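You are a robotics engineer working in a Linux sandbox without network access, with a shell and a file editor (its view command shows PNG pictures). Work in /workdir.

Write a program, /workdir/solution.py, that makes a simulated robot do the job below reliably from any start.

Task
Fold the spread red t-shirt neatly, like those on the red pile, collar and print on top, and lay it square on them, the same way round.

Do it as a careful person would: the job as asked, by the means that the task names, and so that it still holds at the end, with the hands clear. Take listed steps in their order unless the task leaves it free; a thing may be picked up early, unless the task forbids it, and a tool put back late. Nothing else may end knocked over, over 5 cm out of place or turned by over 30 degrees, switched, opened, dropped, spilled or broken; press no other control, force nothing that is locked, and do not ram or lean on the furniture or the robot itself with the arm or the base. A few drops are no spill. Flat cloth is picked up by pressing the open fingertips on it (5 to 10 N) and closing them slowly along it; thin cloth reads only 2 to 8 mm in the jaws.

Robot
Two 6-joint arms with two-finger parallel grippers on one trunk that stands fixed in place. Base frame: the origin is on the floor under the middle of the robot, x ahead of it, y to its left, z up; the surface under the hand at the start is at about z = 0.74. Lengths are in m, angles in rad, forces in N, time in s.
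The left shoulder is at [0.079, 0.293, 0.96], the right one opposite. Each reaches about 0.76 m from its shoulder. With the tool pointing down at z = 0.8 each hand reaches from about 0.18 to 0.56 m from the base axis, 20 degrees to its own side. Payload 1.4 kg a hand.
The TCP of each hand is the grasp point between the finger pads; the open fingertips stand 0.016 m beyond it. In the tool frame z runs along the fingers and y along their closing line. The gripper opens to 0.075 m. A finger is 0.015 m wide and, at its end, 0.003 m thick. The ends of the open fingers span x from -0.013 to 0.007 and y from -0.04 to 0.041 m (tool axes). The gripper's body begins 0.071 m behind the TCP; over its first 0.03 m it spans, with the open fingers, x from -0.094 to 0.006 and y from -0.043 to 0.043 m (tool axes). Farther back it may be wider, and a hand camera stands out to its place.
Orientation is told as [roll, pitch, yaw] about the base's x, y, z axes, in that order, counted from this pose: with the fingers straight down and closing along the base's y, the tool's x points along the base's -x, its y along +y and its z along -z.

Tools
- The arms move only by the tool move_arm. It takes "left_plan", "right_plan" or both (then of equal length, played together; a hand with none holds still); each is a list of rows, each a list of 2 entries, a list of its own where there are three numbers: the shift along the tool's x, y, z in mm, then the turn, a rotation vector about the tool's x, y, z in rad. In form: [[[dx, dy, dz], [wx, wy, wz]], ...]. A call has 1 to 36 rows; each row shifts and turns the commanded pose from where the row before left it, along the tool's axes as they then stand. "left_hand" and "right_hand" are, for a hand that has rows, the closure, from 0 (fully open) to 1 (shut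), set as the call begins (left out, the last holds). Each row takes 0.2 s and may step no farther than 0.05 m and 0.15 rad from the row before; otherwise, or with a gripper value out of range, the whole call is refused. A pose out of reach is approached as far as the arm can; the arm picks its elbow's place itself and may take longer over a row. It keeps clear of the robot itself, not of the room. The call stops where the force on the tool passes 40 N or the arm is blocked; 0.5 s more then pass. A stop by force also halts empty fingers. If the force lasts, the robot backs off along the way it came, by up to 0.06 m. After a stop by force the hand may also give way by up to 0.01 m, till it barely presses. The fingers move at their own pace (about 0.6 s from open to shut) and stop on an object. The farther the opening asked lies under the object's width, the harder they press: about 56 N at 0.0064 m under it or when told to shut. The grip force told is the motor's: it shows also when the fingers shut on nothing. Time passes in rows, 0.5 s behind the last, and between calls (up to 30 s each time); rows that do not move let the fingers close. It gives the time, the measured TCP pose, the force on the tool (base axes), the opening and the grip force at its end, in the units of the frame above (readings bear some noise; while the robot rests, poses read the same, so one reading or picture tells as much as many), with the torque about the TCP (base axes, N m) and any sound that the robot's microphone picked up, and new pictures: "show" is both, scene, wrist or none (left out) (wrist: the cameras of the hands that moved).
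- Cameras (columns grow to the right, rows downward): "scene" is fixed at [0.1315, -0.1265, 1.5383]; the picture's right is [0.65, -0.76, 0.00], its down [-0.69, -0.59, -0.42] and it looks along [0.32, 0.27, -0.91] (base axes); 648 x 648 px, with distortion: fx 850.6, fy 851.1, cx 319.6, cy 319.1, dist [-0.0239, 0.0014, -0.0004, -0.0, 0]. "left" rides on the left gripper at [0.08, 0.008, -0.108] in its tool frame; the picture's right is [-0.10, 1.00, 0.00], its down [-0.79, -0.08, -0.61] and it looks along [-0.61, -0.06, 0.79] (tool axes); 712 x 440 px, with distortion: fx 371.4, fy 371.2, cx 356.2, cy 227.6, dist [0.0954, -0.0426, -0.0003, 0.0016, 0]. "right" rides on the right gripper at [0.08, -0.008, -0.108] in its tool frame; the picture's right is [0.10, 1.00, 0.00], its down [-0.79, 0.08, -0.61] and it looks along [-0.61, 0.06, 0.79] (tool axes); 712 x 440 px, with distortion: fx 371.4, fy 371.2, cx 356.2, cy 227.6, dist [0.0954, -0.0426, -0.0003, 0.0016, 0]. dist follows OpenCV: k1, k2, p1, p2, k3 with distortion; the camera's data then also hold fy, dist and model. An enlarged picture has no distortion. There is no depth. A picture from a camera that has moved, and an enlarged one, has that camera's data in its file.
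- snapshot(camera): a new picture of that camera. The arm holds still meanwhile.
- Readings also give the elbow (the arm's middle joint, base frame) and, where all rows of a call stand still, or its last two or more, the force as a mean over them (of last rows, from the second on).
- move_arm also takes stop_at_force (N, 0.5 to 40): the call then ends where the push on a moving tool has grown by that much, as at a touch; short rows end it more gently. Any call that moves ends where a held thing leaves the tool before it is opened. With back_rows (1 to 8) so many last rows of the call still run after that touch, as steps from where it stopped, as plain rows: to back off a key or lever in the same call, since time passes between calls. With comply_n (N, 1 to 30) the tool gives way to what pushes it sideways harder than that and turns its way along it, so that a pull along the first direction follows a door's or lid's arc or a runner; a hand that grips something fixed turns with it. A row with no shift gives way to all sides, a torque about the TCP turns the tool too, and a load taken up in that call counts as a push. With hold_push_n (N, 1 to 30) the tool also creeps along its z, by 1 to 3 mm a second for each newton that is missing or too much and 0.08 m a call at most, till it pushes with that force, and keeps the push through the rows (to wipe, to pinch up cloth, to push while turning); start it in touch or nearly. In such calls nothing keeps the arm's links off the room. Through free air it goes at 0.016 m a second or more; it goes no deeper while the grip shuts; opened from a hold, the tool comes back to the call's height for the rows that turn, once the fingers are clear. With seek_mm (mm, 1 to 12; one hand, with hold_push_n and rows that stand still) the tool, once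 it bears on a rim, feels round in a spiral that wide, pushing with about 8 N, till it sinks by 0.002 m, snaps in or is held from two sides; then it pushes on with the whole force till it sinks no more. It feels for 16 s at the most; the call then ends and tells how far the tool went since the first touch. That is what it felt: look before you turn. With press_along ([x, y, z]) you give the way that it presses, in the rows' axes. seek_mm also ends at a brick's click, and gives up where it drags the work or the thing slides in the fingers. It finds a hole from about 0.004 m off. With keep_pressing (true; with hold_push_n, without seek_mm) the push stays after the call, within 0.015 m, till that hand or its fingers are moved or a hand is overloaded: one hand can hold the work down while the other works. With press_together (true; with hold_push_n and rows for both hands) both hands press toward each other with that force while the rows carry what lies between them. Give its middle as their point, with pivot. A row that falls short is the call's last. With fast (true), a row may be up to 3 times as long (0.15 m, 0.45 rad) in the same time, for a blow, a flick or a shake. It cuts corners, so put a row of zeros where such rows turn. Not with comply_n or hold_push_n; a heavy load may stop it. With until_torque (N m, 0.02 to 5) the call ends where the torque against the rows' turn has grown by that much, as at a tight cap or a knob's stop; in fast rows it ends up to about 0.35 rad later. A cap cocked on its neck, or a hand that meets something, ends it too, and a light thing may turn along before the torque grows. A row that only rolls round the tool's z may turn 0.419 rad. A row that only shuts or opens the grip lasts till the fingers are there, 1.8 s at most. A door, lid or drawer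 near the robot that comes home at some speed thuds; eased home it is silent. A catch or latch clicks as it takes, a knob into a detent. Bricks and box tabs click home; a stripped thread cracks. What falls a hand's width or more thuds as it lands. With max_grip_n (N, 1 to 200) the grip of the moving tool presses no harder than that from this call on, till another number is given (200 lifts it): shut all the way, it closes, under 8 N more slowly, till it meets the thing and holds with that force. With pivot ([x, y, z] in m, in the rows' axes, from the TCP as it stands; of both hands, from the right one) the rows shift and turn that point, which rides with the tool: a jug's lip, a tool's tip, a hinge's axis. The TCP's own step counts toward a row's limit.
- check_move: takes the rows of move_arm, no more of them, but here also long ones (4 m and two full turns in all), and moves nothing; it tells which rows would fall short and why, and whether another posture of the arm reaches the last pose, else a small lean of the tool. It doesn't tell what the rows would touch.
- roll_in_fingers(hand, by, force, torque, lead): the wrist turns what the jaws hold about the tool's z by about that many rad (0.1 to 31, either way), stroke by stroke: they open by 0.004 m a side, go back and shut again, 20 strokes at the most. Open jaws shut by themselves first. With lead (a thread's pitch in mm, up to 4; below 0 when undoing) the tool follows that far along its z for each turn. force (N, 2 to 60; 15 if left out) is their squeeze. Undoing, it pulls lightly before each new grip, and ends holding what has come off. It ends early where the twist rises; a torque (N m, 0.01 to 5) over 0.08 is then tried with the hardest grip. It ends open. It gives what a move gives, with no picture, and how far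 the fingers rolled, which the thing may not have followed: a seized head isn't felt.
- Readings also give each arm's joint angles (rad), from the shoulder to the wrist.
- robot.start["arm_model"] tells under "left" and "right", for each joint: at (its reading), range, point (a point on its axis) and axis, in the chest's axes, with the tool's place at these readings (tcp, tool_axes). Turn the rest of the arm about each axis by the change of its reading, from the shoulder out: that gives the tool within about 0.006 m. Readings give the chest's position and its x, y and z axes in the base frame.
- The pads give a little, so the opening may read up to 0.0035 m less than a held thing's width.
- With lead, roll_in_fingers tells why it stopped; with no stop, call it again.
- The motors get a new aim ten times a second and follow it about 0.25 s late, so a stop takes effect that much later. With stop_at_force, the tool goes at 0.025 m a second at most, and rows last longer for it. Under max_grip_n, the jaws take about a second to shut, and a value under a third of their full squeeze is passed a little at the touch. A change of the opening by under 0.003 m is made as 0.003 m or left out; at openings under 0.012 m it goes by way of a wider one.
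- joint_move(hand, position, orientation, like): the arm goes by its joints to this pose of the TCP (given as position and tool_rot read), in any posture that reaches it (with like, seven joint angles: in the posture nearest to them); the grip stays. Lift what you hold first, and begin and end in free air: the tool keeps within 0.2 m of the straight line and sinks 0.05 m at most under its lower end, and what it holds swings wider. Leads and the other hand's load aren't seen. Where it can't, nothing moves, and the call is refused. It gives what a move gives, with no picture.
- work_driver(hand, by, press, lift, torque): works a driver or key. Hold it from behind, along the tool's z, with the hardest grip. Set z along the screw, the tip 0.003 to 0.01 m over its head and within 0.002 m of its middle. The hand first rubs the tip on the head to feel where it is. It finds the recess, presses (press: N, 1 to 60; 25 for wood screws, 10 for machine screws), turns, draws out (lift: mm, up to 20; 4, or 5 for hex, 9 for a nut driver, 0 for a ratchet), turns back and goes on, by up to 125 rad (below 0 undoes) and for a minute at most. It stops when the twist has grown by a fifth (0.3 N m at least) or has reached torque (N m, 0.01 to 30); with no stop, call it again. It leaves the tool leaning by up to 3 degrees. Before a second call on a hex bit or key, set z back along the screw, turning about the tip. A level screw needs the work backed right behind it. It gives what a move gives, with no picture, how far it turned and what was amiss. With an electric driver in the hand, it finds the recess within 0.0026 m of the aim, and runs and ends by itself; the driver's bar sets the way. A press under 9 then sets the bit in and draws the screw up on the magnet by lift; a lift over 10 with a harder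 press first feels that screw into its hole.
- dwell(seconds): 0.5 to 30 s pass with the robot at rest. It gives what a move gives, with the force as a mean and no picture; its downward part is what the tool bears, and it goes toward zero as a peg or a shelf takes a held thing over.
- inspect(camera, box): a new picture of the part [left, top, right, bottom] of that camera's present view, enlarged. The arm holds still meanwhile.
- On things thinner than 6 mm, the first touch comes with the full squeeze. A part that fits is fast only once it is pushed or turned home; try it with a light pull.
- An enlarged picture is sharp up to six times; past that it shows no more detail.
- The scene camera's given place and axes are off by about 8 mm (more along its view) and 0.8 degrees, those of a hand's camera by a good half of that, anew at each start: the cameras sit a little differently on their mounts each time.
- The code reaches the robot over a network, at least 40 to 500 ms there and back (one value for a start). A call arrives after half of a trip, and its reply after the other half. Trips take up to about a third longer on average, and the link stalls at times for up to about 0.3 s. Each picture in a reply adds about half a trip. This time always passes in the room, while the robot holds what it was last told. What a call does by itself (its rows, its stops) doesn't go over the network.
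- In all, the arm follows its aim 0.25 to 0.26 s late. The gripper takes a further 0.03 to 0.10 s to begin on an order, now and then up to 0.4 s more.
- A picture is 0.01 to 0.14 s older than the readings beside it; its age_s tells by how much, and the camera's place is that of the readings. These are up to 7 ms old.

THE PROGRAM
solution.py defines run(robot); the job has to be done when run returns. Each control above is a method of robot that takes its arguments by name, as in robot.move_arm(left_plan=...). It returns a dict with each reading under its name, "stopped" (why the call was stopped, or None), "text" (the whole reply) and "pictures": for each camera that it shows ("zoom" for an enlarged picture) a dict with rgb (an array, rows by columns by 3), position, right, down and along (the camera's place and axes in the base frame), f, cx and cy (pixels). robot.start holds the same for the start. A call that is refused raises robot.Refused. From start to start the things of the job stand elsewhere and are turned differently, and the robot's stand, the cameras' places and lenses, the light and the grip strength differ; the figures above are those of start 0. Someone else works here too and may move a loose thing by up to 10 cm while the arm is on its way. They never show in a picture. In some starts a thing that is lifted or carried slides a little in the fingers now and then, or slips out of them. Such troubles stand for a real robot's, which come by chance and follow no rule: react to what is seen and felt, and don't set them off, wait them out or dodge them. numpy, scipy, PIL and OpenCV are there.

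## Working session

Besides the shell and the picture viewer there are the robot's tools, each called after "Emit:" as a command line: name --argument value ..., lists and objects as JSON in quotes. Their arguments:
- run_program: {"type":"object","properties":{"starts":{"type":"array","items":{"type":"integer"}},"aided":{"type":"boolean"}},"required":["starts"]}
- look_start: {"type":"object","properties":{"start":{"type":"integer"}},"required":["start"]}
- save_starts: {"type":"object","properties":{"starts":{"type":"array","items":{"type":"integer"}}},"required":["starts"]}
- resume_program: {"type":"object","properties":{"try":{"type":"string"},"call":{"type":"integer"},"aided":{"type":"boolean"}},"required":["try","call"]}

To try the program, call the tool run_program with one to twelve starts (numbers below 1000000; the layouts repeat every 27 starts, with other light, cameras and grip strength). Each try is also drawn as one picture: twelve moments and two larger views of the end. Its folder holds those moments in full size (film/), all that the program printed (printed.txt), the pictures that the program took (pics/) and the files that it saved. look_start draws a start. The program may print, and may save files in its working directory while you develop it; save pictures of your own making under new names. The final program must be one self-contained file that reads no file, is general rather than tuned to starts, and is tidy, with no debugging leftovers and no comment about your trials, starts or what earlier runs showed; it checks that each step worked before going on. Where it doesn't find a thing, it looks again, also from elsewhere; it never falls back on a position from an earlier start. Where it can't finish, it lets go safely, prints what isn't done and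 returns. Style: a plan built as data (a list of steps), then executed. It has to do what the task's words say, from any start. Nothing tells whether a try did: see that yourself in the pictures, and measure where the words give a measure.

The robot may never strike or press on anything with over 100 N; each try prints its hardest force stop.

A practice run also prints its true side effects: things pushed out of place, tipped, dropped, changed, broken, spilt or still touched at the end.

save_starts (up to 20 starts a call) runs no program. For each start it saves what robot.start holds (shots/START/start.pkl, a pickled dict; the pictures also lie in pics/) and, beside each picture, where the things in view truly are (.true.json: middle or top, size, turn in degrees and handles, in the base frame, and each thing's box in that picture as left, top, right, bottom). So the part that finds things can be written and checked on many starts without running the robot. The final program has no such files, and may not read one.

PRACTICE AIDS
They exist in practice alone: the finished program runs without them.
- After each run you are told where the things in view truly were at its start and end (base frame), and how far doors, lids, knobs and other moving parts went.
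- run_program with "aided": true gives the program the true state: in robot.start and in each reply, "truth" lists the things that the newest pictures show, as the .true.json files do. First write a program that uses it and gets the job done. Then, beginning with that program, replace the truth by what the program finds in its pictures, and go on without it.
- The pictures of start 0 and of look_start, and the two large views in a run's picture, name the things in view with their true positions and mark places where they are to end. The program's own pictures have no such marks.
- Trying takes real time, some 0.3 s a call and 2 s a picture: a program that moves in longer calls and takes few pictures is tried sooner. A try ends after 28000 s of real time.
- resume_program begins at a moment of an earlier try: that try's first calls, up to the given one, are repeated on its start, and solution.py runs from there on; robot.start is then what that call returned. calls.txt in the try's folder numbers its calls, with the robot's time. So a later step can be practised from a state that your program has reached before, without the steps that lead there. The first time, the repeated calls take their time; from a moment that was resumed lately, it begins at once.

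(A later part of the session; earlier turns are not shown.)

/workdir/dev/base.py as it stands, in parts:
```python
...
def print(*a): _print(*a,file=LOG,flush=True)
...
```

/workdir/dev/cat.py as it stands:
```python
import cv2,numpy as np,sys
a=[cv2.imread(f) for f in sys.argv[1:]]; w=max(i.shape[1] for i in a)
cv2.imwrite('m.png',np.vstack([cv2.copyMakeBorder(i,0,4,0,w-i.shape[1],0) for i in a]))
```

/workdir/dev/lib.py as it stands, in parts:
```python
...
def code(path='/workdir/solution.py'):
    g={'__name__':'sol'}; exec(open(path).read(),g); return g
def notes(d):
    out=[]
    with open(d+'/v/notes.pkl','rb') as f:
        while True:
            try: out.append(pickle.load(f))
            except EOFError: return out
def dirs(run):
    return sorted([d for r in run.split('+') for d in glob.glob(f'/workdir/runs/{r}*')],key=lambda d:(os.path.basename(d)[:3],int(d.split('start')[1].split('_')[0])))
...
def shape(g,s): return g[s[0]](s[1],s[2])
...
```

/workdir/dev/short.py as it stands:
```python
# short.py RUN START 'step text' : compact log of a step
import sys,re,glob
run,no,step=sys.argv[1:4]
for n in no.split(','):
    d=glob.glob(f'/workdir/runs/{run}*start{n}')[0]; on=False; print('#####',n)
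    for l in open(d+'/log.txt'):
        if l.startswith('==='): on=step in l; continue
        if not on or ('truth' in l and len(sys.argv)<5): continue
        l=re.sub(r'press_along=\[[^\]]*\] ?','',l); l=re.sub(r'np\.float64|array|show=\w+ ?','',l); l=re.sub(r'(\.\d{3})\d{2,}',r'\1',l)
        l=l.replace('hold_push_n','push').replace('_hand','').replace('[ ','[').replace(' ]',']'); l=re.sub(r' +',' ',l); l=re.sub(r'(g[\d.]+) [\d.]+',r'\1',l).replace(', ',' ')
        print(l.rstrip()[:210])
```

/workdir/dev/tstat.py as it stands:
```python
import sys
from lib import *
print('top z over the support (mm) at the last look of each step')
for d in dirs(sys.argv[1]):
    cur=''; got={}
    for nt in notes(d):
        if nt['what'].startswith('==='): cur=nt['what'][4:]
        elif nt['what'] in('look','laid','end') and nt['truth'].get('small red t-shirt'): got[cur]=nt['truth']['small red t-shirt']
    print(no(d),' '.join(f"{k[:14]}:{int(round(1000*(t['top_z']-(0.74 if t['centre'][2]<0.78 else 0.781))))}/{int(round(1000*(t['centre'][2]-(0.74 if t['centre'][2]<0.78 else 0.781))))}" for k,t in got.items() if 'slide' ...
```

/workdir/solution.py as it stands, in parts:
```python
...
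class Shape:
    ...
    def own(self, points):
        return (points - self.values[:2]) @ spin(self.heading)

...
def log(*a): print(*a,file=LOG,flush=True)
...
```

```bash
cd /workdir/dev && python3 stage.py 029 'fold the left' look last 6 0.0017 -0.03,0.53,-0.19,0.2 && cp m.png m1.png && python3 stage.py 029 'fold the right' look last 6 0.0017 0.2,0.53,-0.16,0.23 && cp m.png m2.png && python3 cat.py m1.png m2.png; python3 tstat.py 029; grep -H "look" ../runs/029*/log.txt | awk -F: '{a[$1]=$0} END{for(k in a) print a[k]}' | sort | cut -c9-140
```

```text
top z over the support (mm) at the last look of each step
1086 fold the right:34/5 fold the left :30/8
1087 fold the right:26/5 fold the left :24/6
1088 fold the right:24/4 fold the left :27/6
1089 fold the right:21/4 fold the left :37/7
1090 fold the right:23/4 fold the left :27/7
1091 fold the right:22/4 fold the left :26/7
1092 fold the right:26/4 fold the left :30/7
1093 fold the right:32/5 fold the left :32/7
1094 fold the right:24/4 fold the left :40/8
1095 fold the right:30/5 fold the left :37/8
1096 fold the right:23/4 fold the left :25/6
1097 fold the right:27/4 fold the left :27/6
029_start1086/log.txt:  * look 0.7706 shirt [ 0.235 -0.06   0.03   0.101  0.094  0.083  0.101]
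029_start1087/log.txt:  * look 1.0 shirt [ 0.231 -0.047  0.013  0.109  0.106  0.1    0.095]
029_start1088/log.txt:  * look 0.8719 shirt [ 0.243 -0.054  0.028  0.112  0.097  0.097  0.092]
029_start1089/log.txt:  * look 0.9028 shirt [ 0.233 -0.047  0.003  0.106  0.091  0.093  0.076]
029_start1090/log.txt:  * look 0.8633 shirt [ 0.228 -0.051  0.026  0.105  0.105  0.098  0.085]
029_start1091/log.txt:  * look 0.8803 shirt [ 0.236 -0.057  0.047  0.104  0.1    0.089  0.09 ]
029_start1092/log.txt:  * look 0.8802 shirt [ 0.229 -0.056  0.052  0.109  0.092  0.11   0.091]
029_start1093/log.txt:  * look 0.8464 shirt [ 0.232 -0.04  -0.009  0.11   0.102  0.102  0.08 ]
029_start1094/log.txt:  * look 0.767 shirt [ 0.234 -0.062  0.03   0.103  0.096  0.091  0.08 ]
029_start1095/log.txt:  * look 0.848 shirt [ 0.229 -0.043  0.03   0.106  0.1    0.106  0.072]
029_start1096/log.txt:  * look 0.9245 shirt [ 0.228 -0.052  0.036  0.11   0.099  0.102  0.097]
029_start1097/log.txt:  * look 0.9975 shirt [ 0.237 -0.054  0.015  0.102  0.101  0.095  0.096]
```

View /workdir/dev/m.png

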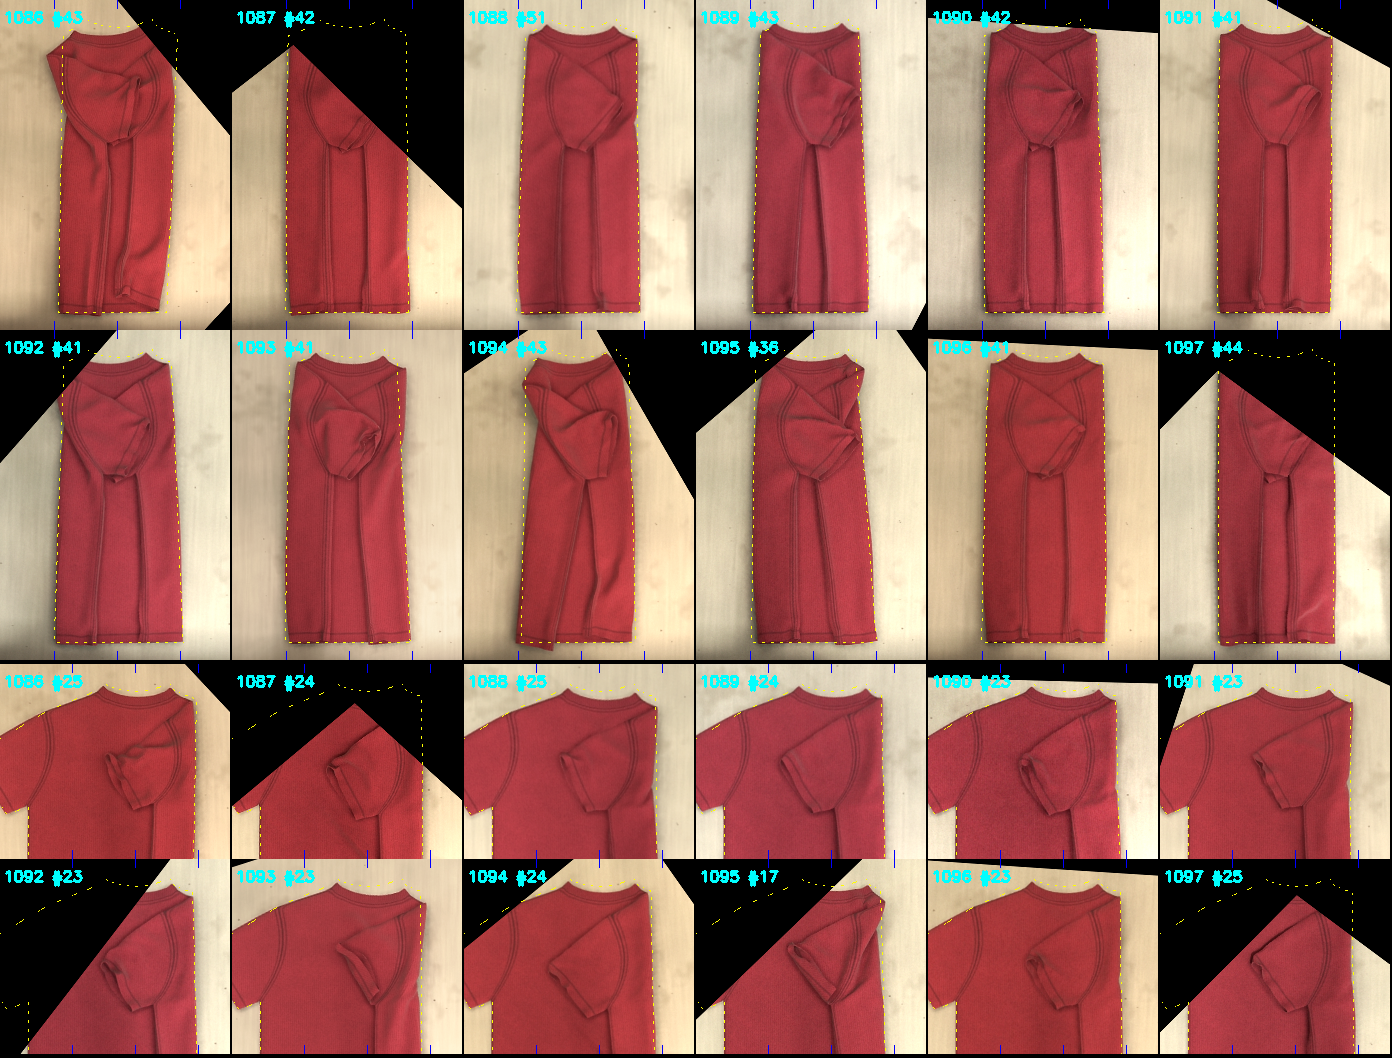

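```bash
cd /workdir/dev && python3 fstat.py 029 | cut -c1-230; python3 short.py 029 1086,1094,1096 'fold the left' | cut -c1-250; cat fstat.py
```

```text
fold the right : cuff truth before pinch | pinched | over | look ; neck pinched/look; held; tip at pinched
1086 cuff [376.704 265.979] [379.646 263.894] [360.683 -16.681] [361.343 -28.704] neck [475.949  -8.946] [472.376   6.162] [468.576  13.272] held [374. 252.] tip [392. 246.] hem [13.099 38.196] fit [ 94.603 103.023]
1087 cuff [381.037 266.21 ] [382.844 257.169] [365.796 -25.531] [355.243 -51.311] neck [484.24   -6.059] [477.476   5.088] [471.585  10.215] held [374. 251.] tip [383. 252.] hem [-7.028 33.452] fit [93.883 91.816]
1088 cuff [387.    269.267] [402.09  265.621] [386.805 -19.818] [381.607 -53.95 ] neck [482.496  -5.561] [481.214   6.412] [475.051  13.268] held [377. 253.] tip [385. 242.] hem [ 1.381 36.125] fit [97.897 95.11 ]
1089 cuff [380.837 266.669] [387.001 252.74 ] [374.361 -34.428] [360.854 -76.589] neck [478.061  -8.212] [475.968  -0.236] [471.91    4.717] held [377. 250.] tip [383. 249.] hem [-5.374 26.132] fit [93.911 84.481]
1090 cuff [396.758 262.181] [400.653 255.122] [382.264 -37.635] [364.862 -64.378] neck [487.657 -12.212] [485.822  -1.183] [480.913   4.891] held [378. 253.] tip [388. 250.] hem [ 4.356 38.036] fit [99.483 88.363]
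1091 cuff [407.296 261.336] [420.233 258.959] [395.719 -33.452] [395.759 -66.467] neck [497.49   -8.401] [498.635  -3.432] [494.811   2.682] held [377. 249.] tip [397. 246.] hem [25.243 24.346] fit [91.907 93.496]
1092 cuff [379.683 266.376] [384.594 257.327] [359.874 -18.443] [349.628 -43.343] neck [476.987  -7.597] [475.105   4.422] [470.174  11.471] held [374. 251.] tip [391. 252.] hem [-7.527 44.182] fit [108.439  96.84 ]
1093 cuff [399.65  259.427] [407.745 249.504] [382.297 -15.753] [376.547 -41.809] neck [489.302 -15.723] [491.196  -4.704] [481.09    6.199] held [377. 251.] tip [396. 246.] hem [ 3.795 34.607] fit [91.528 90.188]
1094 cuff [390.75  263.351] [410.222 254.14 ] [362.574 -48.508] [353.625 -80.018] neck [491.157 -10.321] [488.838   0.843] [482.219   7.261] held [377. 252.] tip [409. 243.] hem [15.116 19.927] fit [96.339 87.02 ]
1095 cuff [391.113 262.575] [394.712 249.458] [385.682 -44.403] [376.887 -70.145] neck [483.68  -13.399] [481.896  -6.34 ] [477.99   -3.219] held [379. 249.] tip [384. 250.] hem [-6.951 38.696] fit [96.438 83.099]
1096 cuff [391.771 263.92 ] [399.313 255.369] [377.67  -26.504] [368.172 -51.138] neck [488.777  -8.612] [488.222   0.37 ] [482.861   6.05 ] held [374. 252.] tip [386. 250.] hem [ 6.061 36.679] fit [100.279  95.86 ]
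1097 cuff [386.429 269.28 ] [402.471 267.65 ] [379.46  -35.961] [368.131 -65.23 ] neck [481.788  -5.595] [481.488   7.401] [477.374  12.308] held [373. 251.] tip [390. 246.] hem [ 7.6   40.491] fit [101.722  95.589]
fold the left : cuff truth before pinch | pinched | over | look ; neck pinched/look; held; tip at pinched
1086 cuff [384.42  260.319] [397.33  255.091] [395.313 -29.918] [390.049 -44.827] neck [475.564 -16.328] [473.758  -5.295] [467.9     2.809] held [378. 252.] tip [375. 251.] hem [-11.797  24.257] fit [101.164  93.619]
1087 cuff [379.109 269.421] [384.114 265.428] [366.509 -32.596] [357.531 -48.608] neck [478.472  -4.447] [475.461   3.549] [473.457   6.546] held [373. 250.] tip [381. 259.] hem [-0.581 34.917] fit [109.357 105.52 ]
1088 cuff [391.427 258.6  ] [400.13  248.341] [374.882 -33.04 ] [362.804 -69.702] neck [483.451 -15.211] [482.656  -8.185] [479.745  -5.098] held [374. 250.] tip [392. 249.] hem [ 6.797 37.766] fit [111.58   96.528]
1089 cuff [386.393 262.152] [383.389 261.166] [371.991 -45.785] [366.873 -71.762] neck [483.14  -13.291] [481.195  -1.282] [479.208   1.727] held [376. 252.] tip [380. 248.] hem [ 2.336 30.898] fit [105.736  91.416]
1090 cuff [391.046 262.971] [394.945 254.921] [377.289 -35.88 ] [370.051 -54.79 ] neck [492.632  -9.327] [486.72   -2.252] [484.783   2.772] held [373. 250.] tip [386. 251.] hem [10.06  27.741] fit [104.91 104.9 ]
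1091 cuff [404.272 265.904] [405.812 254.83 ] [396.585 -38.04 ] [392.461 -64.891] neck [502.912  -8.45 ] [500.123  -3.329] [497.292   0.792] held [381. 251.] tip [388. 253.] hem [23.997 27.562] fit [103.967  99.731]
1092 cuff [397.064 256.167] [405.149 258.931] [369.004 -17.125] [371.971 -52.227] neck [482.925 -21.482] [481.308  -8.428] [472.725   5.831] held [372. 250.] tip [403. 241.] hem [-8.566 37.018] fit [108.72   92.251]
1093 cuff [392.277 269.346] [397.395 264.466] [376.042 -16.119] [363.639 -41.421] neck [494.748  -2.301] [492.559   5.65 ] [490.488   8.601] held [373. 250.] tip [387. 249.] hem [15.602 40.349] fit [110.488 102.361]
1094 cuff [395.725 263.497] [396.682 259.487] [388.487 -41.443] [385.328 -56.411] neck [492.821 -10.549] [488.906  -2.507] [480.023   8.588] held [376. 251.] tip [377. 252.] hem [-10.694  37.8  ] fit [103.422  95.675]
1095 cuff [398.489 265.052] [400.087 255.972] [365.945 -38.801] [353.8   -64.286] neck [495.375  -9.528] [490.869   1.684] [488.094   6.812] held [374. 250.] tip [404. 250.] hem [14.963 36.881] fit [106.456 100.126]
1096 cuff [400.167 262.625] [403.96  254.524] [379.854 -20.946] [372.825 -60.778] neck [493.099 -12.861] [489.333  -3.761] [487.462   1.289] held [372. 251.] tip [391. 247.] hem [14.238 37.494] fit [109.866  98.927]
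1097 cuff [381.082 257.6  ] [388.059 251.574] [379.958 -45.398] [371.895 -62.368] neck [474.062 -17.747] [474.091  -9.747] [472.095  -8.739] held [375. 251.] tip [373. 248.] hem [-0.757 32.014] fit [101.857 101.034]
##### 1086
#33 [91.9] n=17 left=0.52 right=0.52 l [0.596 0.21 0.765] a[0.54 -0.06 0.33] F[-9 2 0] g0.036 | r [0.257 0.118 0.767] a[-0.01 -0.06 -0.1] F[-3 -3 0] g0.0357
 * hover {'right': ((0.87) ([0.006 0.005])) 'left': ((1.0) ([-0.011 0.003]))} shirt [0.239 -0.061 0.025 1. 1. 0.089 0.11]
#34 [93.7] n=3 l [0.584 0.217 0.757] a[0.56 -0.06 0.26] F[-7 1 1] g0.036 | r [0.263 0.122 0.757] a[-0.06 -0.05 -0.13] F[-4 -6 1] g0.0357
#35 [96.5] n=10 push=6 l [0.589 0.218 0.737] a[0.56 -0.06 0.26] F[-3 0 4] g0.036 | r [0.262 0.125 0.748] a[-0.06 -0.04 -0.12] F[3 2 6] g0.0357
#36 [98.2] n=4 push=6 l [0.59 0.218 0.738] a[0.56 -0.06 0.26] F[-5 0 6] g0.036 | r [0.262 0.125 0.748] a[-0.06 -0.03 -0.12] F[3 3 6] g0.036
#37 [100.0] n=4 push=6 left=1.0 right=1.0 l [0.602 0.209 0.738] a[0.56 -0.07 0.26] F[-7 1 6] g0.002 | r [0.261 0.114 0.749] a[-0.07 -0.03 -0.13] F[2 3 7] g0.0022
 * pinched 0.8372 {'left': ([0.375 0.251]) 'right': ([0.032 0.163])} {'left': ([0.378 0.252]) 'right': ([0.021 0.163])} shirt [0.231 -0.049 0.018 1. 1. 0.089 0.11]
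#38 [102.7] n=6 l [0.602 0.154 0.83] a[0.32 -0.07 0.47] F[0 1 0] g0.002 | r [0.256 0.088 0.767] a[0.01 -0.01 -0.01] F[3 4 -1] g0.0022
#39 [106.0] n=12 l [0.599 -0.041 0.839] a[-0.43 -0.03 0.77] F[0 -1 0] g0.002 | r [0.251 0.005 0.779] a[0.01 -0. 0. ] F[2 4 -2] g0.0022
#40 [108.5] n=8 l [0.604 -0.068 0.77] a[-0.57 -0.14 0.78] F[-6 4 1] g0.002 | r [0.252 -0.007 0.762] a[-0.06 0.11 -0.16] F[-4 -3 2] g0.0022
 * over {'left': ([0.002 0. ]) 'right': ([0.001 -0.001])} shirt [0.231 -0.049 0.018 1. 1. 0.089 0.11]
#41 [110.2] n=4 left=0.73 right=0.73 l [0.607 -0.09 0.777] a[-0.6 -0.18 0.87] F[0 1 1] g0.02 | r [0.249 -0.027 0.764] a[-0.08 0.14 -0.14] F[2 2 -1] g0.0203
#42 [111.7] n=3 l [0.608 -0.096 0.859] a[-0.59 -0.19 0.93] F[-1 1 -1] g0.02 | r [0.247 -0.034 0.854] a[-0.08 0.18 -0.12] F[1 1 -2] g0.0203
#43 [115.5] n=14 l [0.331 0.444 0.949] a[-1.1 -0.01 -0. ] F[4 0 1] g0.02 | r [0.328 -0.437 0.949] a[1.09 0. 0.01] F[-3 2 -2] g0.0203
 * look 0.7706 shirt [0.235 -0.06 0.03 0.101 0.094 0.083 0.101]
##### 1094
#32 [83.0] n=17 left=0.52 right=0.52 l [0.602 0.213 0.766] a[0.51 -0.06 0.37] F[-6 1 0] g0.036 | r [0.259 0.12 0.767] a[-0.07 -0.06 -0.08] F[-2 -3 1] g0.0366
 * hover {'right': ((0.94) ([0.024 0. ])) 'left': ((1.0) ([-0.012 0.005]))} shirt [0.241 -0.056 0.011 1. 1. 0.097 0.089]
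#33 [84.5] n=3 l [0.59 0.217 0.756] a[0.54 -0.05 0.29] F[-7 0 1] g0.036 | r [0.285 0.122 0.757] a[-0.03 -0.05 -0. ] F[-2 -3 1] g0.0366
#34 [87.2] n=10 push=6 l [0.594 0.218 0.733] a[0.54 -0.06 0.29] F[-6 0 4] g0.036 | r [0.285 0.124 0.746] a[-0.02 -0.04 0.01] F[2 3 6] g0.0366
#35 [88.6] n=4 push=6 l [0.594 0.219 0.733] a[0.54 -0.06 0.29] F[-8 1 6] g0.036 | r [0.285 0.124 0.746] a[-0.02 -0.04 0.01] F[2 2 7] g0.0366
#36 [90.1] n=4 push=6 left=1.0 right=1.0 l [0.609 0.209 0.733] a[0.55 -0.08 0.3] F[-7 2 5] g0.0019 | r [0.285 0.117 0.746] a[-0.02 -0.01 0.01] F[2 4 8] g0.0017
 * pinched 0.8616 {'left': ([0.377 0.252]) 'right': ([0.052 0.164])} {'left': ([0.376 0.251]) 'right': ([0.022 0.161])} shirt [0.235 -0.048 0.011 1. 1. 0.097 0.089]
#37 [92.7] n=7 l [0.61 0.151 0.825] a[0.31 -0.08 0.5] F[8 -3 0] g0.0019 | r [0.277 0.09 0.767] a[0.01 -0.01 -0.01] F[3 4 0] g0.0017
#38 [95.9] n=12 l [0.604 -0.056 0.829] a[-0.44 -0.08 0.79] F[-3 2 1] g0.0019 | r [0.259 0.008 0.779] a[0. 0.03 0.07] F[2 2 -1] g0.0017
#39 [98.2] n=8 l [0.603 -0.085 0.764] a[-0.62 -0.22 0.81] F[-7 4 1] g0.0019 | r [0.256 -0.006 0.759] a[-0.12 0.18 -0.15] F[0 0 2] g0.0015
#40 [100.2] n=6 l [0.604 -0.084 0.765] a[-0.62 -0.22 0.82] F[-5 2 1] g0.0019 | r [0.256 -0.002 0.76] a[-0.12 0.2 -0.16] F[0 0 -1] g0.0015
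 * over {'left': ([-0.  0.001]) 'right': ([0.  0.001])} shirt [0.235 -0.048 0.011 1. 1. 0.097 0.089]
#41 [101.8] n=4 left=0.73 right=0.73 l [0.607 -0.105 0.775] a[-0.61 -0.25 0.9] F[1 0 2] g0.0197 | r [0.255 -0.019 0.764] a[-0.14 0.22 -0.16] F[1 1 -1] g0.0196
#42 [103.1] n=3 l [0.606 -0.109 0.857] a[-0.6 -0.25 0.96] F[2 -2 -2] g0.0197 | r [0.255 -0.025 0.856] a[-0.15 0.26 -0.14] F[0 0 -2] g0.0196
#43 [106.8] n=14 l [0.33 0.441 0.951] a[-1.1 -0. -0.] F[-2 -2 -1] g0.0197 | r [0.328 -0.441 0.95] a[1.1 -0. -0.] F[-3 2 -2] g0.0196
 * look 0.767 shirt [0.234 -0.062 0.03 0.103 0.096 0.091 0.08]
##### 1096
#31 [87.9] n=17 left=0.52 right=0.52 l [0.589 0.214 0.767] a[0.55 -0.06 0.3] F[-8 1 1] g0.0363 | r [0.252 0.118 0.764] a[-0.01 -0.05 -0.12] F[-6 -8 1] g0.0357
 * hover {'right': ((0.98) ([-0.001 0.004])) 'left': ((1.0) ([0.004 0.002]))} shirt [0.234 -0.059 0.026 1. 1. 0.104 0.099]
#32 [89.8] n=3 l [0.593 0.215 0.757] a[0.55 -0.06 0.3] F[0 0 0] g0.0363 | r [0.251 0.122 0.755] a[-0.08 -0.06 -0.19] F[-4 -8 1] g0.0357
#33 [92.7] n=10 push=6 l [0.593 0.219 0.743] a[0.55 -0.05 0.29] F[-7 1 6] g0.0364 | r [0.25 0.126 0.747] a[-0.08 -0.04 -0.19] F[1 0 6] g0.0357
#34 [94.4] n=4 push=6 l [0.594 0.219 0.744] a[0.55 -0.05 0.28] F[-8 0 7] g0.0364 | r [0.25 0.126 0.747] a[-0.08 -0.04 -0.19] F[3 0 5] g0.0357
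#35 [96.0] n=4 push=6 left=1.0 right=1.0 l [0.612 0.208 0.744] a[0.54 -0.07 0.31] F[-10 2 5] g0.002 | r [0.247 0.117 0.747] a[-0.09 -0.02 -0.2] F[0 -1 7] g0.0022
 * pinched 0.8313 {'left': ([0.391 0.247]) 'right': ([0.024 0.166])} {'left': ([0.372 0.251]) 'right': ([0.022 0.163])} shirt [0.228 -0.049 0.026 1. 1. 0.104 0.099]
#36 [99.0] n=7 l [0.611 0.154 0.829] a[0.32 -0.09 0.5] F[6 -1 -2] g0.002 | r [0.244 0.092 0.768] a[0.02 -0. -0. ] F[2 5 0] g0.0022
#37 [102.5] n=12 l [0.594 -0.038 0.827] a[-0.41 -0.02 0.73] F[-7 5 0] g0.0019 | r [0.246 0.006 0.779] a[0.02 -0. -0. ] F[2 3 -1] g0.0022
#38 [105.0] n=8 l [0.593 -0.064 0.767] a[-0.56 -0.13 0.73] F[0 0 0] g0.0019 | r [0.248 -0.005 0.759] a[-0.03 0.12 -0.17] F[-2 -1 2] g0.0021
 * over {'left': ([0.001 0.001]) 'right': ([0.  0.001])} shirt [0.228 -0.049 0.026 1. 1. 0.104 0.099]
#39 [106.7] n=4 left=0.73 right=0.73 l [0.593 -0.103 0.768] a[-0.6 -0.23 0.84] F[-9 6 2] g0.0199 | r [0.249 -0.025 0.762] a[-0.09 0.23 -0.18] F[2 5 -1] g0.0201
#40 [108.2] n=3 l [0.594 -0.115 0.856] a[-0.62 -0.26 0.93] F[6 -5 -1] g0.0199 | r [0.249 -0.031 0.852] a[-0.11 0.26 -0.14] F[2 0 -3] g0.0201
#41 [112.0] n=14 l [0.329 0.441 0.949] a[-1.1 -0.01 -0.01] F[4 1 1] g0.0199 | r [0.331 -0.439 0.947] a[1.1 0. 0.] F[-3 2 -2] g0.0201
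 * look 0.9245 shirt [0.228 -0.052 0.036 0.11 0.099 0.102 0.097]
import sys,re
from lib import *
np.set_printoptions(precision=0,suppress=True,linewidth=200)
for step,side in (('fold the right',-1),('fold the left',1)):
  print(step,': cuff truth before pinch | pinched | over | look ; neck pinched/look; held; tip at pinched')
  for d in dirs(sys.argv[1]):
    g=code(d+'/solution.py'); cur=''; got={}; prev=None
    for nt in notes(d):
        if nt['what'].startswith('==='): cur=nt['what']
        elif step in cur: got[nt['what']]=nt
    if 'over' not in got: continue
    s=shape(g,got['over']['shapes'][0])
    def tr(nt,k):
        t=nt['truth']['small red t-shirt']
        p=t['neck'] if k=='neck' else t['own_corners'][k]
        return s.own(np.array(p[:2]))*[1,side]*1000
    c=2 if side>0 else 3; hm=1 if side>0 else 0
    L=open(d+'/log.txt').read().split('=== '+step)[1].split('===')[0]
    m=[l for l in L.split('\n') if '* pinched' in l][-1]
    v=[np.array(x.split(),float)*[1000,1000*side] for x in re.findall(r'array\(\[([^\]]*)\]\)',m.replace(',',' '))]
    i=0 if side>0 else 1
    print(no(d),'cuff',*[tr(got[w],c) for w in ('hover','pinched','over','look')],'neck',tr(got['hover'],'neck'),tr(got['pinched'],'neck'),tr(got['look'],'neck'),'held',v[2+i],'tip',v[i],'hem',tr(got['look'],hm),'fit',shape(g,got['look']['shapes'][0]).sizes[1-side:3-side]*1000)
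```

```bash
cd /workdir/dev && cat > kstat.py <<'EOF'
import sys,re
from lib import *
print('start lead(mm) | hover-frame packet flare, truth neck across in packet frame at look / pinched | final: neck-mid across, crease angle, hem corner sep, hem mid | pile yaw true/est')
for d in dirs(sys.argv[1]):
    g=code(d+'/solution.py'); cur=''; got={}
    for nt in notes(d):
        if nt['what'].startswith('==='): cur=nt['what']
        elif 'lay the' in cur: got.setdefault(nt['what'],[]).append(nt)
    if 'laid' not in got: continue
    L=open(d+'/log.txt').read().split('=== lay the')[1].split('===')[0]
    m=re.findall(r'\* pair (\S+)',L); lead=float(m[-1])*1000 if m else np.nan
    def tr(nt): return nt['truth']['small red t-shirt']
    a=got['look'][-1]; s=shape(g,a['shapes'][0]); b=got['pinched'][-1]; s2=shape(g,b['shapes'][0])
    nt=got['laid'][-1]; t=tr(nt); p=shape(g,nt['shapes'][1]); pt=[v for k,v in nt['truth'].items() if 'folded' in k][0]
    c=np.array([p.own(np.array(x[:2])) for x in t['corners']]); near=c[np.argsort(c[:,0])[:2]]; near=near[np.argsort(near[:,1])]; far=c[np.argsort(c[:,0])[2:]]
    hem=np.array([p.own(np.array(x[:2])) for x in t['own_corners'][:2]])
    neck=p.own(np.array(t['neck'][:2]))
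    def sk(nt,s):
        t=tr(nt); c=np.array([s.own(np.array(x[:2])) for x in t['corners']]); cr=c[np.argsort(c[:,0])[:2]]
        return 1000*(s.own(np.array(t['neck'][:2]))[1]-cr[:,1].mean())
    print(no(d),f"lead {lead:5.1f} | neck-crease across {sk(a,s):5.1f} {sk(b,s2):5.1f} turn {np.degrees(s2.heading-s.heading):5.1f} | final {1000*(neck[1]-near[:,1].mean()):5.1f} crease {np.degrees(np.arctan2(near[0,0]-near[1,0],near[1,1]-near[0,1])):5.1f} nearmid {1000*near[:,1].mean():5.1f} hem sep {1000*abs(hem[0,1]-hem[1,1]):4.0f} hem mid {1000*(hem[:,1].mean()-near[:,1].mean()):5.1f} | yaw {pt['yaw']+90:5.1f} {np.degrees(p.heading):5.1f}")
EOF
python3 kstat.py 028; python3 short.py 028 1076,1082,1075 'lay the' | cut -c1-260
```

```text
start lead(mm) | hover-frame packet flare, truth neck across in packet frame at look / pinched | final: neck-mid across, crease angle, hem corner sep, hem mid | pile yaw true/est
1074 lead  -2.4 | neck-crease across  -7.6   1.5 turn   0.6 | final  -9.2 crease  -3.1 nearmid   9.7 hem sep  105 hem mid  -2.4 | yaw   2.0   0.7
1075 lead   0.4 | neck-crease across  -1.2  -1.2 turn   2.2 | final  14.4 crease   4.0 nearmid   6.0 hem sep  122 hem mid  -8.0 | yaw   3.0   1.6
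1076 lead  -7.6 | neck-crease across  -8.6  -0.9 turn  -0.2 | final -20.6 crease  -6.2 nearmid   7.0 hem sep   89 hem mid -25.3 | yaw   1.0   1.1
1077 lead  -1.2 | neck-crease across  -9.0  -0.4 turn   0.7 | final   1.2 crease   1.6 nearmid  -4.3 hem sep  180 hem mid   9.5 | yaw   4.0   2.8
1078 lead  -0.2 | neck-crease across   3.4   1.0 turn   0.4 | final -10.6 crease  -1.6 nearmid  -2.0 hem sep   99 hem mid -10.3 | yaw   3.0   2.2
1079 lead  -2.0 | neck-crease across   6.7  11.8 turn   0.0 | final -16.5 crease  -3.8 nearmid   8.5 hem sep  131 hem mid   4.7 | yaw   3.0   1.2
1080 lead  -3.2 | neck-crease across  -3.4   3.0 turn   1.5 | final  10.0 crease  -0.8 nearmid   7.5 hem sep  133 hem mid  -3.0 | yaw   4.0   2.2
1081 lead  -1.8 | neck-crease across   9.5  11.1 turn   0.1 | final  -1.6 crease   0.7 nearmid  -0.1 hem sep  175 hem mid   5.4 | yaw   4.0   2.4
1082 lead  -4.6 | neck-crease across   4.5   5.1 turn   0.8 | final -29.1 crease  -6.0 nearmid   3.0 hem sep  109 hem mid -19.3 | yaw   2.0   1.4
1083 lead  -2.8 | neck-crease across   0.2  -5.2 turn   1.7 | final  11.5 crease  -2.6 nearmid  -2.9 hem sep  128 hem mid  -5.2 | yaw   3.0   1.4
1084 lead  -3.6 | neck-crease across   8.1  17.1 turn  -0.4 | final -15.8 crease  -3.4 nearmid   4.7 hem sep  151 hem mid -15.3 | yaw   4.0   2.5
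1085 lead  -0.8 | neck-crease across   9.5  14.1 turn  -0.0 | final  10.3 crease   2.5 nearmid   1.9 hem sep  159 hem mid  -5.3 | yaw   1.0  -0.2
##### 1076
#83 [195.5] n=7 l [0.33 0.439 0.95] a[-1.1 -0.01 0. ] F[-2 -2 -1] g0.006 | r [0.33 -0.441 0.95] a[1.09 -0. -0. ] F[-3 1 -3] g0.0057
 * look 0.8605 shirt [0.361 0.14 3.084 0.241 0.199 0.071]
#84 [199.6] n=15 left=0.25 right=0.25 l [0.473 0.211 0.772] a[-1.63 -0.13 0.45] F[3 0 0] g0.0564 | r [0.462 0.056 0.772] a[1.51 0.13 0.53] F[-2 -1 0] g0.0558
 * hover {'right': (0.0 ([-0. 0.])) 'left': (0.0 ([0. 0.]))} shirt [0.361 0.14 3.084 0.241 0.199 0.071]
#85 [200.5] n=1 l [0.474 0.211 0.763] a[-1.63 -0.12 0.45] F[0 0 1] g0.0564 | r [0.467 0.058 0.765] a[1.51 0.12 0.53] F[-6 -4 1] g0.0558
#86 [203.1] n=10 push=6 l [0.473 0.213 0.742] a[-1.63 -0.12 0.45] F[0 -1 6] g0.0564 | r [0.468 0.061 0.746] a[1.5 0.1 0.54] F[2 1 5] g0.0558
#87 [204.5] n=4 push=6 l [0.473 0.212 0.742] a[-1.63 -0.12 0.45] F[0 1 7] g0.0564 | r [0.468 0.061 0.746] a[1.51 0.1 0.54] F[1 -1 8] g0.0558
#88 [206.1] n=5 push=6 l [0.473 0.211 0.744] a[-1.62 0.05 0.46] F[-1 2 10] g0.0567 | r [0.471 0.067 0.748] a[1.51 -0.05 0.52] F[2 0 9] g0.0561
#89 [207.4] n=4 push=6 l [0.473 0.211 0.741] a[-1.62 -0.05 0.46] F[-2 1 7] g0.0564 | r [0.471 0.067 0.746] a[1.51 0.03 0.51] F[-2 -2 7] g0.0558
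 * level {'left': ([4.428 0.111 1.576]) 'right': ([3.67  -0.058 2.047])} shirt [0.361 0.14 3.084 0.241 0.199 0.071]
#90 [208.8] n=4 push=6 left=1.0 right=1.0 l [0.454 0.211 0.742] a[-1.62 -0.04 0.47] F[2 1 9] g0.0087 | r [0.46 0.071 0.746] a[1.5 0. 0.54] F[2 -2 6] g0.0051
 * pinched 0.9149 {'left': ([-0.083 -0.074]) 'right': ([-0.099 0.065])} {'left': ([-0.08  -0.077]) 'right': ([-0.086 0.067])} shirt [0.366 0.142 3.081 0.241 0.199 0.071]
#91 [210.0] n=2 l [0.452 0.211 0.771] a[-1.62 -0.04 0.47] F[0 0 -2] g0.0087 | r [0.458 0.071 0.761] a[1.5 0. 0.54] F[2 1 -2] g0.0048
 * pair -0.0076 {'left': (0.471) 'right': (0.536)} shirt [0.366 0.142 3.081 0.241 0.199 0.071]
#92 [216.2] n=27 l [0.281 -0.054 0.82] a[-1.56 0.11 0.48] F[2 -3 0] g0.0081 | r [0.27 -0.204 0.831] a[1.59 -0.12 0.55] F[3 0 0] g0.0048
 * nearly shirt [0.366 0.142 3.081 0.241 0.199 0.071]
#93 [217.5] n=3 l [0.249 -0.056 0.807] a[-1.54 0.14 0.51] F[0 0 1] g0.0081 | r [0.234 -0.203 0.802] a[1.59 -0.1 0.55] F[2 -1 2] g0.0048
#94 [218.5] n=1 l [0.245 -0.055 0.805] a[-1.54 0.12 0.5] F[1 -2 3] g0.0081 | r [0.231 -0.204 0.801] a[1.59 -0.09 0.54] F[4 1 -2] g0.0048
#95 [219.2] n=1 l [0.243 -0.054 0.804] a[-1.55 0.11 0.5] F[0 1 4] g0.0084 | r [0.23 -0.205 0.801] a[1.59 -0.07 0.54] F[-1 1 0] g0.0048
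 * draped shirt [0.33 -0.13 0.019 0.241 0.199 0.071]
#96 [220.7] n=4 left=0.53 right=0.53 l [0.211 -0.037 0.796] a[-1.57 0.03 0.43] F[-1 3 0] g0.0354 | r [0.198 -0.209 0.8 ] a[1.71 0.14 0.53] F[-2 0 0] g0.0348
#97 [221.9] n=5 l [0.201 -0.032 0.831] a[-1.63 -0.13 0.39] F[2 -3 0] g0.0354 | r [0.19 -0.21 0.836] a[1.79 0.29 0.51] F[2 2 0] g0.0348
 > right hand out of reach approached as far as the arm can: row 3 (row 3: the arm would meet the robot's body; short by 0.003 m and 0.017 rad)
#98 [224.9] n=12 l [0.332 0.44 0.944] a[-1.11 -0. -0.01] F[-3 -2 -2] g0.0354 | r [0.325 -0.441 0.945] a[1.1 0.01 -0. ] F[-4 2 -2] g0.0348
 * laid shirt [0.33 -0.13 0.019 0.241 0.199 0.071]
#99 [227.5] n=9 l [0.383 0.071 0.833] a[-1.5 0.01 0.11] F[-1 0 0] g0.0354 | r [0.391 -0.331 0.828] a[1.5 0.01 0.09] F[-3 0 2] g0.0348
 * sides shirt [0.33 -0.13 0.019 0.241 0.199 0.071]
#100 [230.2] n=10 l [0.33 0.442 0.948] a[-1.1 0.01 -0. ] F[-2 -2 0] g0.0354 | r [0.329 -0.441 0.95] a[1.1 -0. -0.] F[-1 1 -1] g0.0348
#101 [233.5] n=12 left=0.92 l [0.282 -0.057 0.971] a[-1.06 0.01 0.14] F[2 -4 2] g0.0066 | r [0.329 -0.439 0.951] a[1.1 0. -0.] F[-1 0 -1] g0.0348
#102 [236.6] n=12 right=0.92 l [0.33 0.44 0.952] a[-1.09 -0. -0.01] F[-4 -2 -1] g0.0066 | r [0.254 -0.175 0.969] a[0.6 -0. -0.11] F[-2 -2 -1] g0.0057
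 * pile 0.8203 shirt [0.321 -0.126 -0.032 0.235 0.204 0.115] pile [0.321 -0.126 -0.032 0.235 0.204 0.115]
##### 1082
#91 [237.0] n=7 l [0.331 0.441 0.95] a[-1.1 -0. -0.] F[-1 0 -1] g0.0061 | r [0.332 -0.441 0.95] a[1.1 -0. -0.] F[-2 1 -1] g0.007
 * look 0.8489 shirt [0.356 0.138 3.111 0.227 0.197 -0.044]
#92 [241.4] n=15 left=0.33 right=0.33 l [0.464 0.219 0.773] a[-1.6 -0.14 0.45] F[1 1 0] g0.0499 | r [0.462 0.052 0.776] a[1.53 0.13 0.52] F[-1 0 1] g0.0498
 * hover {'right': (0.0 ([-0. 0.])) 'left': (0.0 ([0. 0.]))} shirt [0.356 0.138 3.111 0.227 0.197 -0.044]
#93 [242.6] n=1 l [0.463 0.219 0.762] a[-1.6 -0.15 0.45] F[-2 0 1] g0.0499 | r [0.458 0.051 0.762] a[1.53 0.14 0.5] F[-1 -2 1] g0.0498
#94 [245.3] n=10 push=6 l [0.46 0.218 0.736] a[-1.6 -0.14 0.45] F[0 1 4] g0.0499 | r [0.457 0.051 0.753] a[1.53 0.14 0.5] F[1 0 7] g0.0496
#95 [246.9] n=4 push=6 l [0.461 0.218 0.736] a[-1.6 -0.14 0.45] F[2 1 6] g0.0499 | r [0.458 0.051 0.754] a[1.53 0.13 0.51] F[3 -1 8] g0.0494
#96 [248.6] n=5 push=6 l [0.46 0.219 0.74] a[-1.59 0.05 0.47] F[1 3 10] g0.0501 | r [0.461 0.058 0.753] a[1.53 -0.06 0.54] F[1 -1 8] g0.0498
#97 [250.5] n=5 push=6 l [0.461 0.219 0.736] a[-1.59 -0.08 0.46] F[-3 1 7] g0.0499 | r [0.461 0.058 0.752] a[1.53 -0.02 0.52] F[-5 -5 8] g0.0498
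 * level {'left': ([5.849 -0.426 1.31]) 'right': ([1.291 -0.332 2.061])} shirt [0.356 0.138 3.111 0.227 0.197 -0.044]
#98 [252.6] n=4 push=6 left=1.0 right=1.0 l [0.445 0.219 0.737] a[-1.59 -0.06 0.46] F[2 1 8] g0.0062 | r [0.452 0.064 0.751] a[1.53 -0.04 0.55] F[3 -1 8] g0.0038
 * pinched 0.9493 {'left': ([-0.085 -0.08]) 'right': ([-0.095 0.075])} {'left': ([-0.077 -0.084]) 'right': ([-0.082 0.077])} shirt [0.359 0.14 3.126 0.227 0.197 -0.044]
#99 [254.1] n=2 l [0.441 0.219 0.764] a[-1.59 -0.07 0.46] F[-1 0 -2] g0.0061 | r [0.449 0.063 0.766] a[1.53 -0.04 0.55] F[0 -1 -2] g0.0038
 * pair -0.0046 {'left': (0.460) 'right': (0.548)} shirt [0.359 0.14 3.126 0.227 0.197 -0.044]
#100 [260.3] n=26 l [0.284 -0.039 0.822] a[-1.54 0.11 0.46] F[4 -3 -1] g0.0061 | r [0.28 -0.21 0.829] a[1.6 -0.11 0.56] F[4 -2 0] g0.0037
 * nearly shirt [0.359 0.14 3.126 0.227 0.197 -0.044]
#101 [262.0] n=3 l [0.246 -0.04 0.8 ] a[-1.55 0.11 0.46] F[2 -2 2] g0.0061 | r [0.243 -0.21 0.8 ] a[1.6 -0.12 0.56] F[2 0 0] g0.0037
#102 [263.4] n=1 l [0.243 -0.04 0.801] a[-1.55 0.11 0.46] F[2 -4 -1] g0.0061 | r [0.24 -0.211 0.8 ] a[1.6 -0.11 0.56] F[0 -1 0] g0.0037
 * draped shirt [0.334 -0.126 0.025 0.227 0.197 -0.044]
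#103 [264.9] n=4 left=0.53 right=0.53 l [0.221 -0.038 0.803] a[-1.56 0.06 0.44] F[1 0 -2] g0.035 | r [0.212 -0.214 0.8 ] a[1.63 -0.01 0.53] F[-3 -1 0] g0.0347
#104 [266.7] n=5 l [0.214 -0.038 0.892] a[-1.56 0.05 0.45] F[1 1 -2] g0.035 | r [0.205 -0.215 0.889] a[1.63 -0. 0.52] F[0 0 -2] g0.0347
#105 [269.7] n=11 l [0.328 0.441 0.95] a[-1.1 0. -0.] F[-3 -2 -2] g0.035 | r [0.328 -0.438 0.948] a[1.1 0.01 0. ] F[0 1 -1] g0.0347
 * laid shirt [0.334 -0.126 0.025 0.227 0.197 -0.044]
#106 [272.6] n=9 l [0.39 0.074 0.83] a[-1.5 0.01 0.1] F[-4 4 -2] g0.035 | r [0.398 -0.327 0.83] a[1.5 -0. 0.09] F[0 0 2] g0.0347
 * sides shirt [0.334 -0.126 0.025 0.227 0.197 -0.044]
#107 [275.5] n=9 l [0.331 0.441 0.951] a[-1.1 -0. -0.] F[-2 -1 -1] g0.035 | r [0.33 -0.439 0.95] a[1.1 -0.01 -0. ] F[2 0 0] g0.0347
#108 [279.3] n=12 left=0.92 l [0.286 -0.056 0.969] a[-1.05 0.02 0.15] F[3 -3 3] g0.0062 | r [0.33 -0.44 0.951] a[1.1 0. -0.] F[-2 1 -1] g0.0347
#109 [282.8] n=12 right=0.92 l [0.329 0.441 0.952] a[-1.09 -0. -0.01] F[-2 -1 -2] g0.0062 | r [0.26 -0.171 0.968] a[0.61 -0.01 -0.1] F[-3 -3 -2] g0.0054
 * pile 0.8724 shirt [0.325 -0.12 -0.043 0.23 0.211 0.141] pile [0.325 -0.12 -0.043 0.23 0.211 0.141]
##### 1075
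#89 [224.4] n=7 l [0.331 0.44 0.95] a[-1.1 0. 0.] F[0 0 -1] g0.0059 | r [0.329 -0.44 0.949] a[1.09 -0.01 0. ] F[-4 3 -2] g0.0059
 * look 0.9216 shirt [0.343 0.139 3.099 0.233 0.196 -0.075]
#90 [228.5] n=15 left=0.33 right=0.33 l [0.456 0.219 0.773] a[-1.61 -0.13 0.45] F[0 0 0] g0.0499 | r [0.447 0.048 0.774] a[1.53 0.14 0.46] F[1 0 0] g0.0495
 * hover {'right': ((1.0) ([-0.  0.005])) 'left': (0.0 ([0. 0.]))} shirt [0.343 0.139 3.099 0.233 0.196 -0.075]
#91 [229.5] n=1 l [0.453 0.219 0.76] a[-1.62 -0.15 0.45] F[-2 0 2] g0.0499 | r [0.448 0.049 0.764] a[1.53 0.14 0.46] F[1 0 0] g0.0495
#92 [232.2] n=10 push=6 l [0.454 0.22 0.744] a[-1.62 -0.14 0.45] F[-1 1 6] g0.0499 | r [0.446 0.051 0.747] a[1.53 0.13 0.47] F[3 0 6] g0.0495
#93 [233.6] n=4 push=6 l [0.454 0.219 0.744] a[-1.62 -0.14 0.45] F[1 0 8] g0.0499 | r [0.445 0.05 0.745] a[1.53 0.13 0.46] F[3 0 6] g0.0495
#94 [235.4] n=5 push=6 l [0.453 0.219 0.746] a[-1.6 0.06 0.47] F[1 1 11] g0.0499 | r [0.447 0.054 0.745] a[1.53 -0.06 0.47] F[0 -1 8] g0.0495
#95 [236.8] n=4 push=6 l [0.453 0.218 0.745] a[-1.61 -0.05 0.46] F[1 2 6] g0.0499 | r [0.447 0.054 0.744] a[1.53 -0.02 0.45] F[-2 -4 7] g0.0495
 * level {'left': ([4.196 1.126 2.771]) 'right': ([1.199 0.405 2.681])} shirt [0.343 0.139 3.099 0.233 0.196 -0.075]
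#96 [238.3] n=4 push=6 left=1.0 right=1.0 l [0.442 0.217 0.745] a[-1.61 -0.02 0.48] F[2 0 8] g0.0059 | r [0.441 0.059 0.744] a[1.52 -0.05 0.49] F[3 0 8] g0.0043
 * pinched 0.9417 {'left': ([-0.088 -0.077]) 'right': ([-0.088 0.08])} {'left': ([-0.082 -0.084]) 'right': ([-0.083 0.08])} shirt [0.353 0.14 3.138 0.233 0.196 -0.075]
#97 [239.7] n=2 l [0.441 0.217 0.774] a[-1.61 -0.02 0.48] F[4 1 -2] g0.0059 | r [0.437 0.056 0.758] a[1.52 -0.04 0.48] F[-1 -2 -2] g0.0043
 * pair 0.0004 {'left': (0.601) 'right': (0.598)} shirt [0.353 0.14 3.138 0.233 0.196 -0.075]
#98 [246.1] n=27 l [0.277 -0.056 0.83] a[-1.54 0.11 0.61] F[1 0 2] g0.0059 | r [0.279 -0.223 0.823] a[1.6 -0.11 0.61] F[3 0 0] g0.0043
 * nearly shirt [0.353 0.14 3.138 0.233 0.196 -0.075]
#99 [247.7] n=3 l [0.24 -0.058 0.802] a[-1.53 0.12 0.62] F[2 -1 4] g0.0059 | r [0.243 -0.226 0.8 ] a[1.6 -0.12 0.61] F[3 1 0] g0.0043
#100 [248.9] n=1 l [0.239 -0.057 0.802] a[-1.54 0.11 0.62] F[1 -1 -1] g0.0059 | r [0.24 -0.226 0.799] a[1.6 -0.1 0.6] F[-2 1 0] g0.0043
 * draped shirt [0.334 -0.137 0.028 0.233 0.196 -0.075]
#101 [250.4] n=4 left=0.53 right=0.53 l [0.212 -0.051 0.8 ] a[-1.6 -0.02 0.56] F[1 -2 0] g0.0347 | r [0.219 -0.228 0.801] a[1.64 -0.01 0.57] F[-1 0 0] g0.0355
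#102 [252.1] n=5 l [0.206 -0.049 0.888] a[-1.6 -0.03 0.55] F[1 0 -2] g0.0347 | r [0.211 -0.229 0.892] a[1.63 -0.01 0.57] F[0 0 -1] g0.0355
#103 [255.2] n=12 l [0.327 0.439 0.951] a[-1.1 -0. -0.] F[-3 0 -2] g0.0347 | r [0.33 -0.441 0.946] a[1.1 0. -0.] F[-1 0 -1] g0.0355
 * laid shirt [0.334 -0.137 0.028 0.233 0.196 -0.075]
#104 [258.0] n=9 l [0.385 0.067 0.83] a[-1.5 0. 0.1] F[-4 4 1] g0.0347 | r [0.397 -0.335 0.828] a[1.5 0.01 0.1] F[-1 -1 1] g0.0355
 * sides shirt [0.334 -0.137 0.028 0.233 0.196 -0.075]
#105 [261.0] n=10 l [0.331 0.442 0.949] a[-1.1 0. -0.01] F[-4 -1 -2] g0.0347 | r [0.331 -0.439 0.951] a[1.11 -0.01 0. ] F[-1 1 -2] g0.0355
#106 [264.4] n=12 left=0.92 l [0.286 -0.063 0.97] a[-1.06 0.02 0.17] F[-1 2 -2] g0.0055 | r [0.33 -0.441 0.95] a[1.09 0. -0. ] F[1 0 1] g0.0355
#107 [267.7] n=12 right=0.92 l [0.331 0.441 0.947] a[-1.1 0. -0.] F[-4 -2 0] g0.0055 | r [0.26 -0.179 0.969] a[0.57 -0. -0.12] F[-3 -2 -2] g0.0066
 * pile 0.8312 shirt [0.325 -0.132 0.025 0.236 0.209 0.157] pile [0.325 -0.132 0.025 0.236 0.209 0.157]
```

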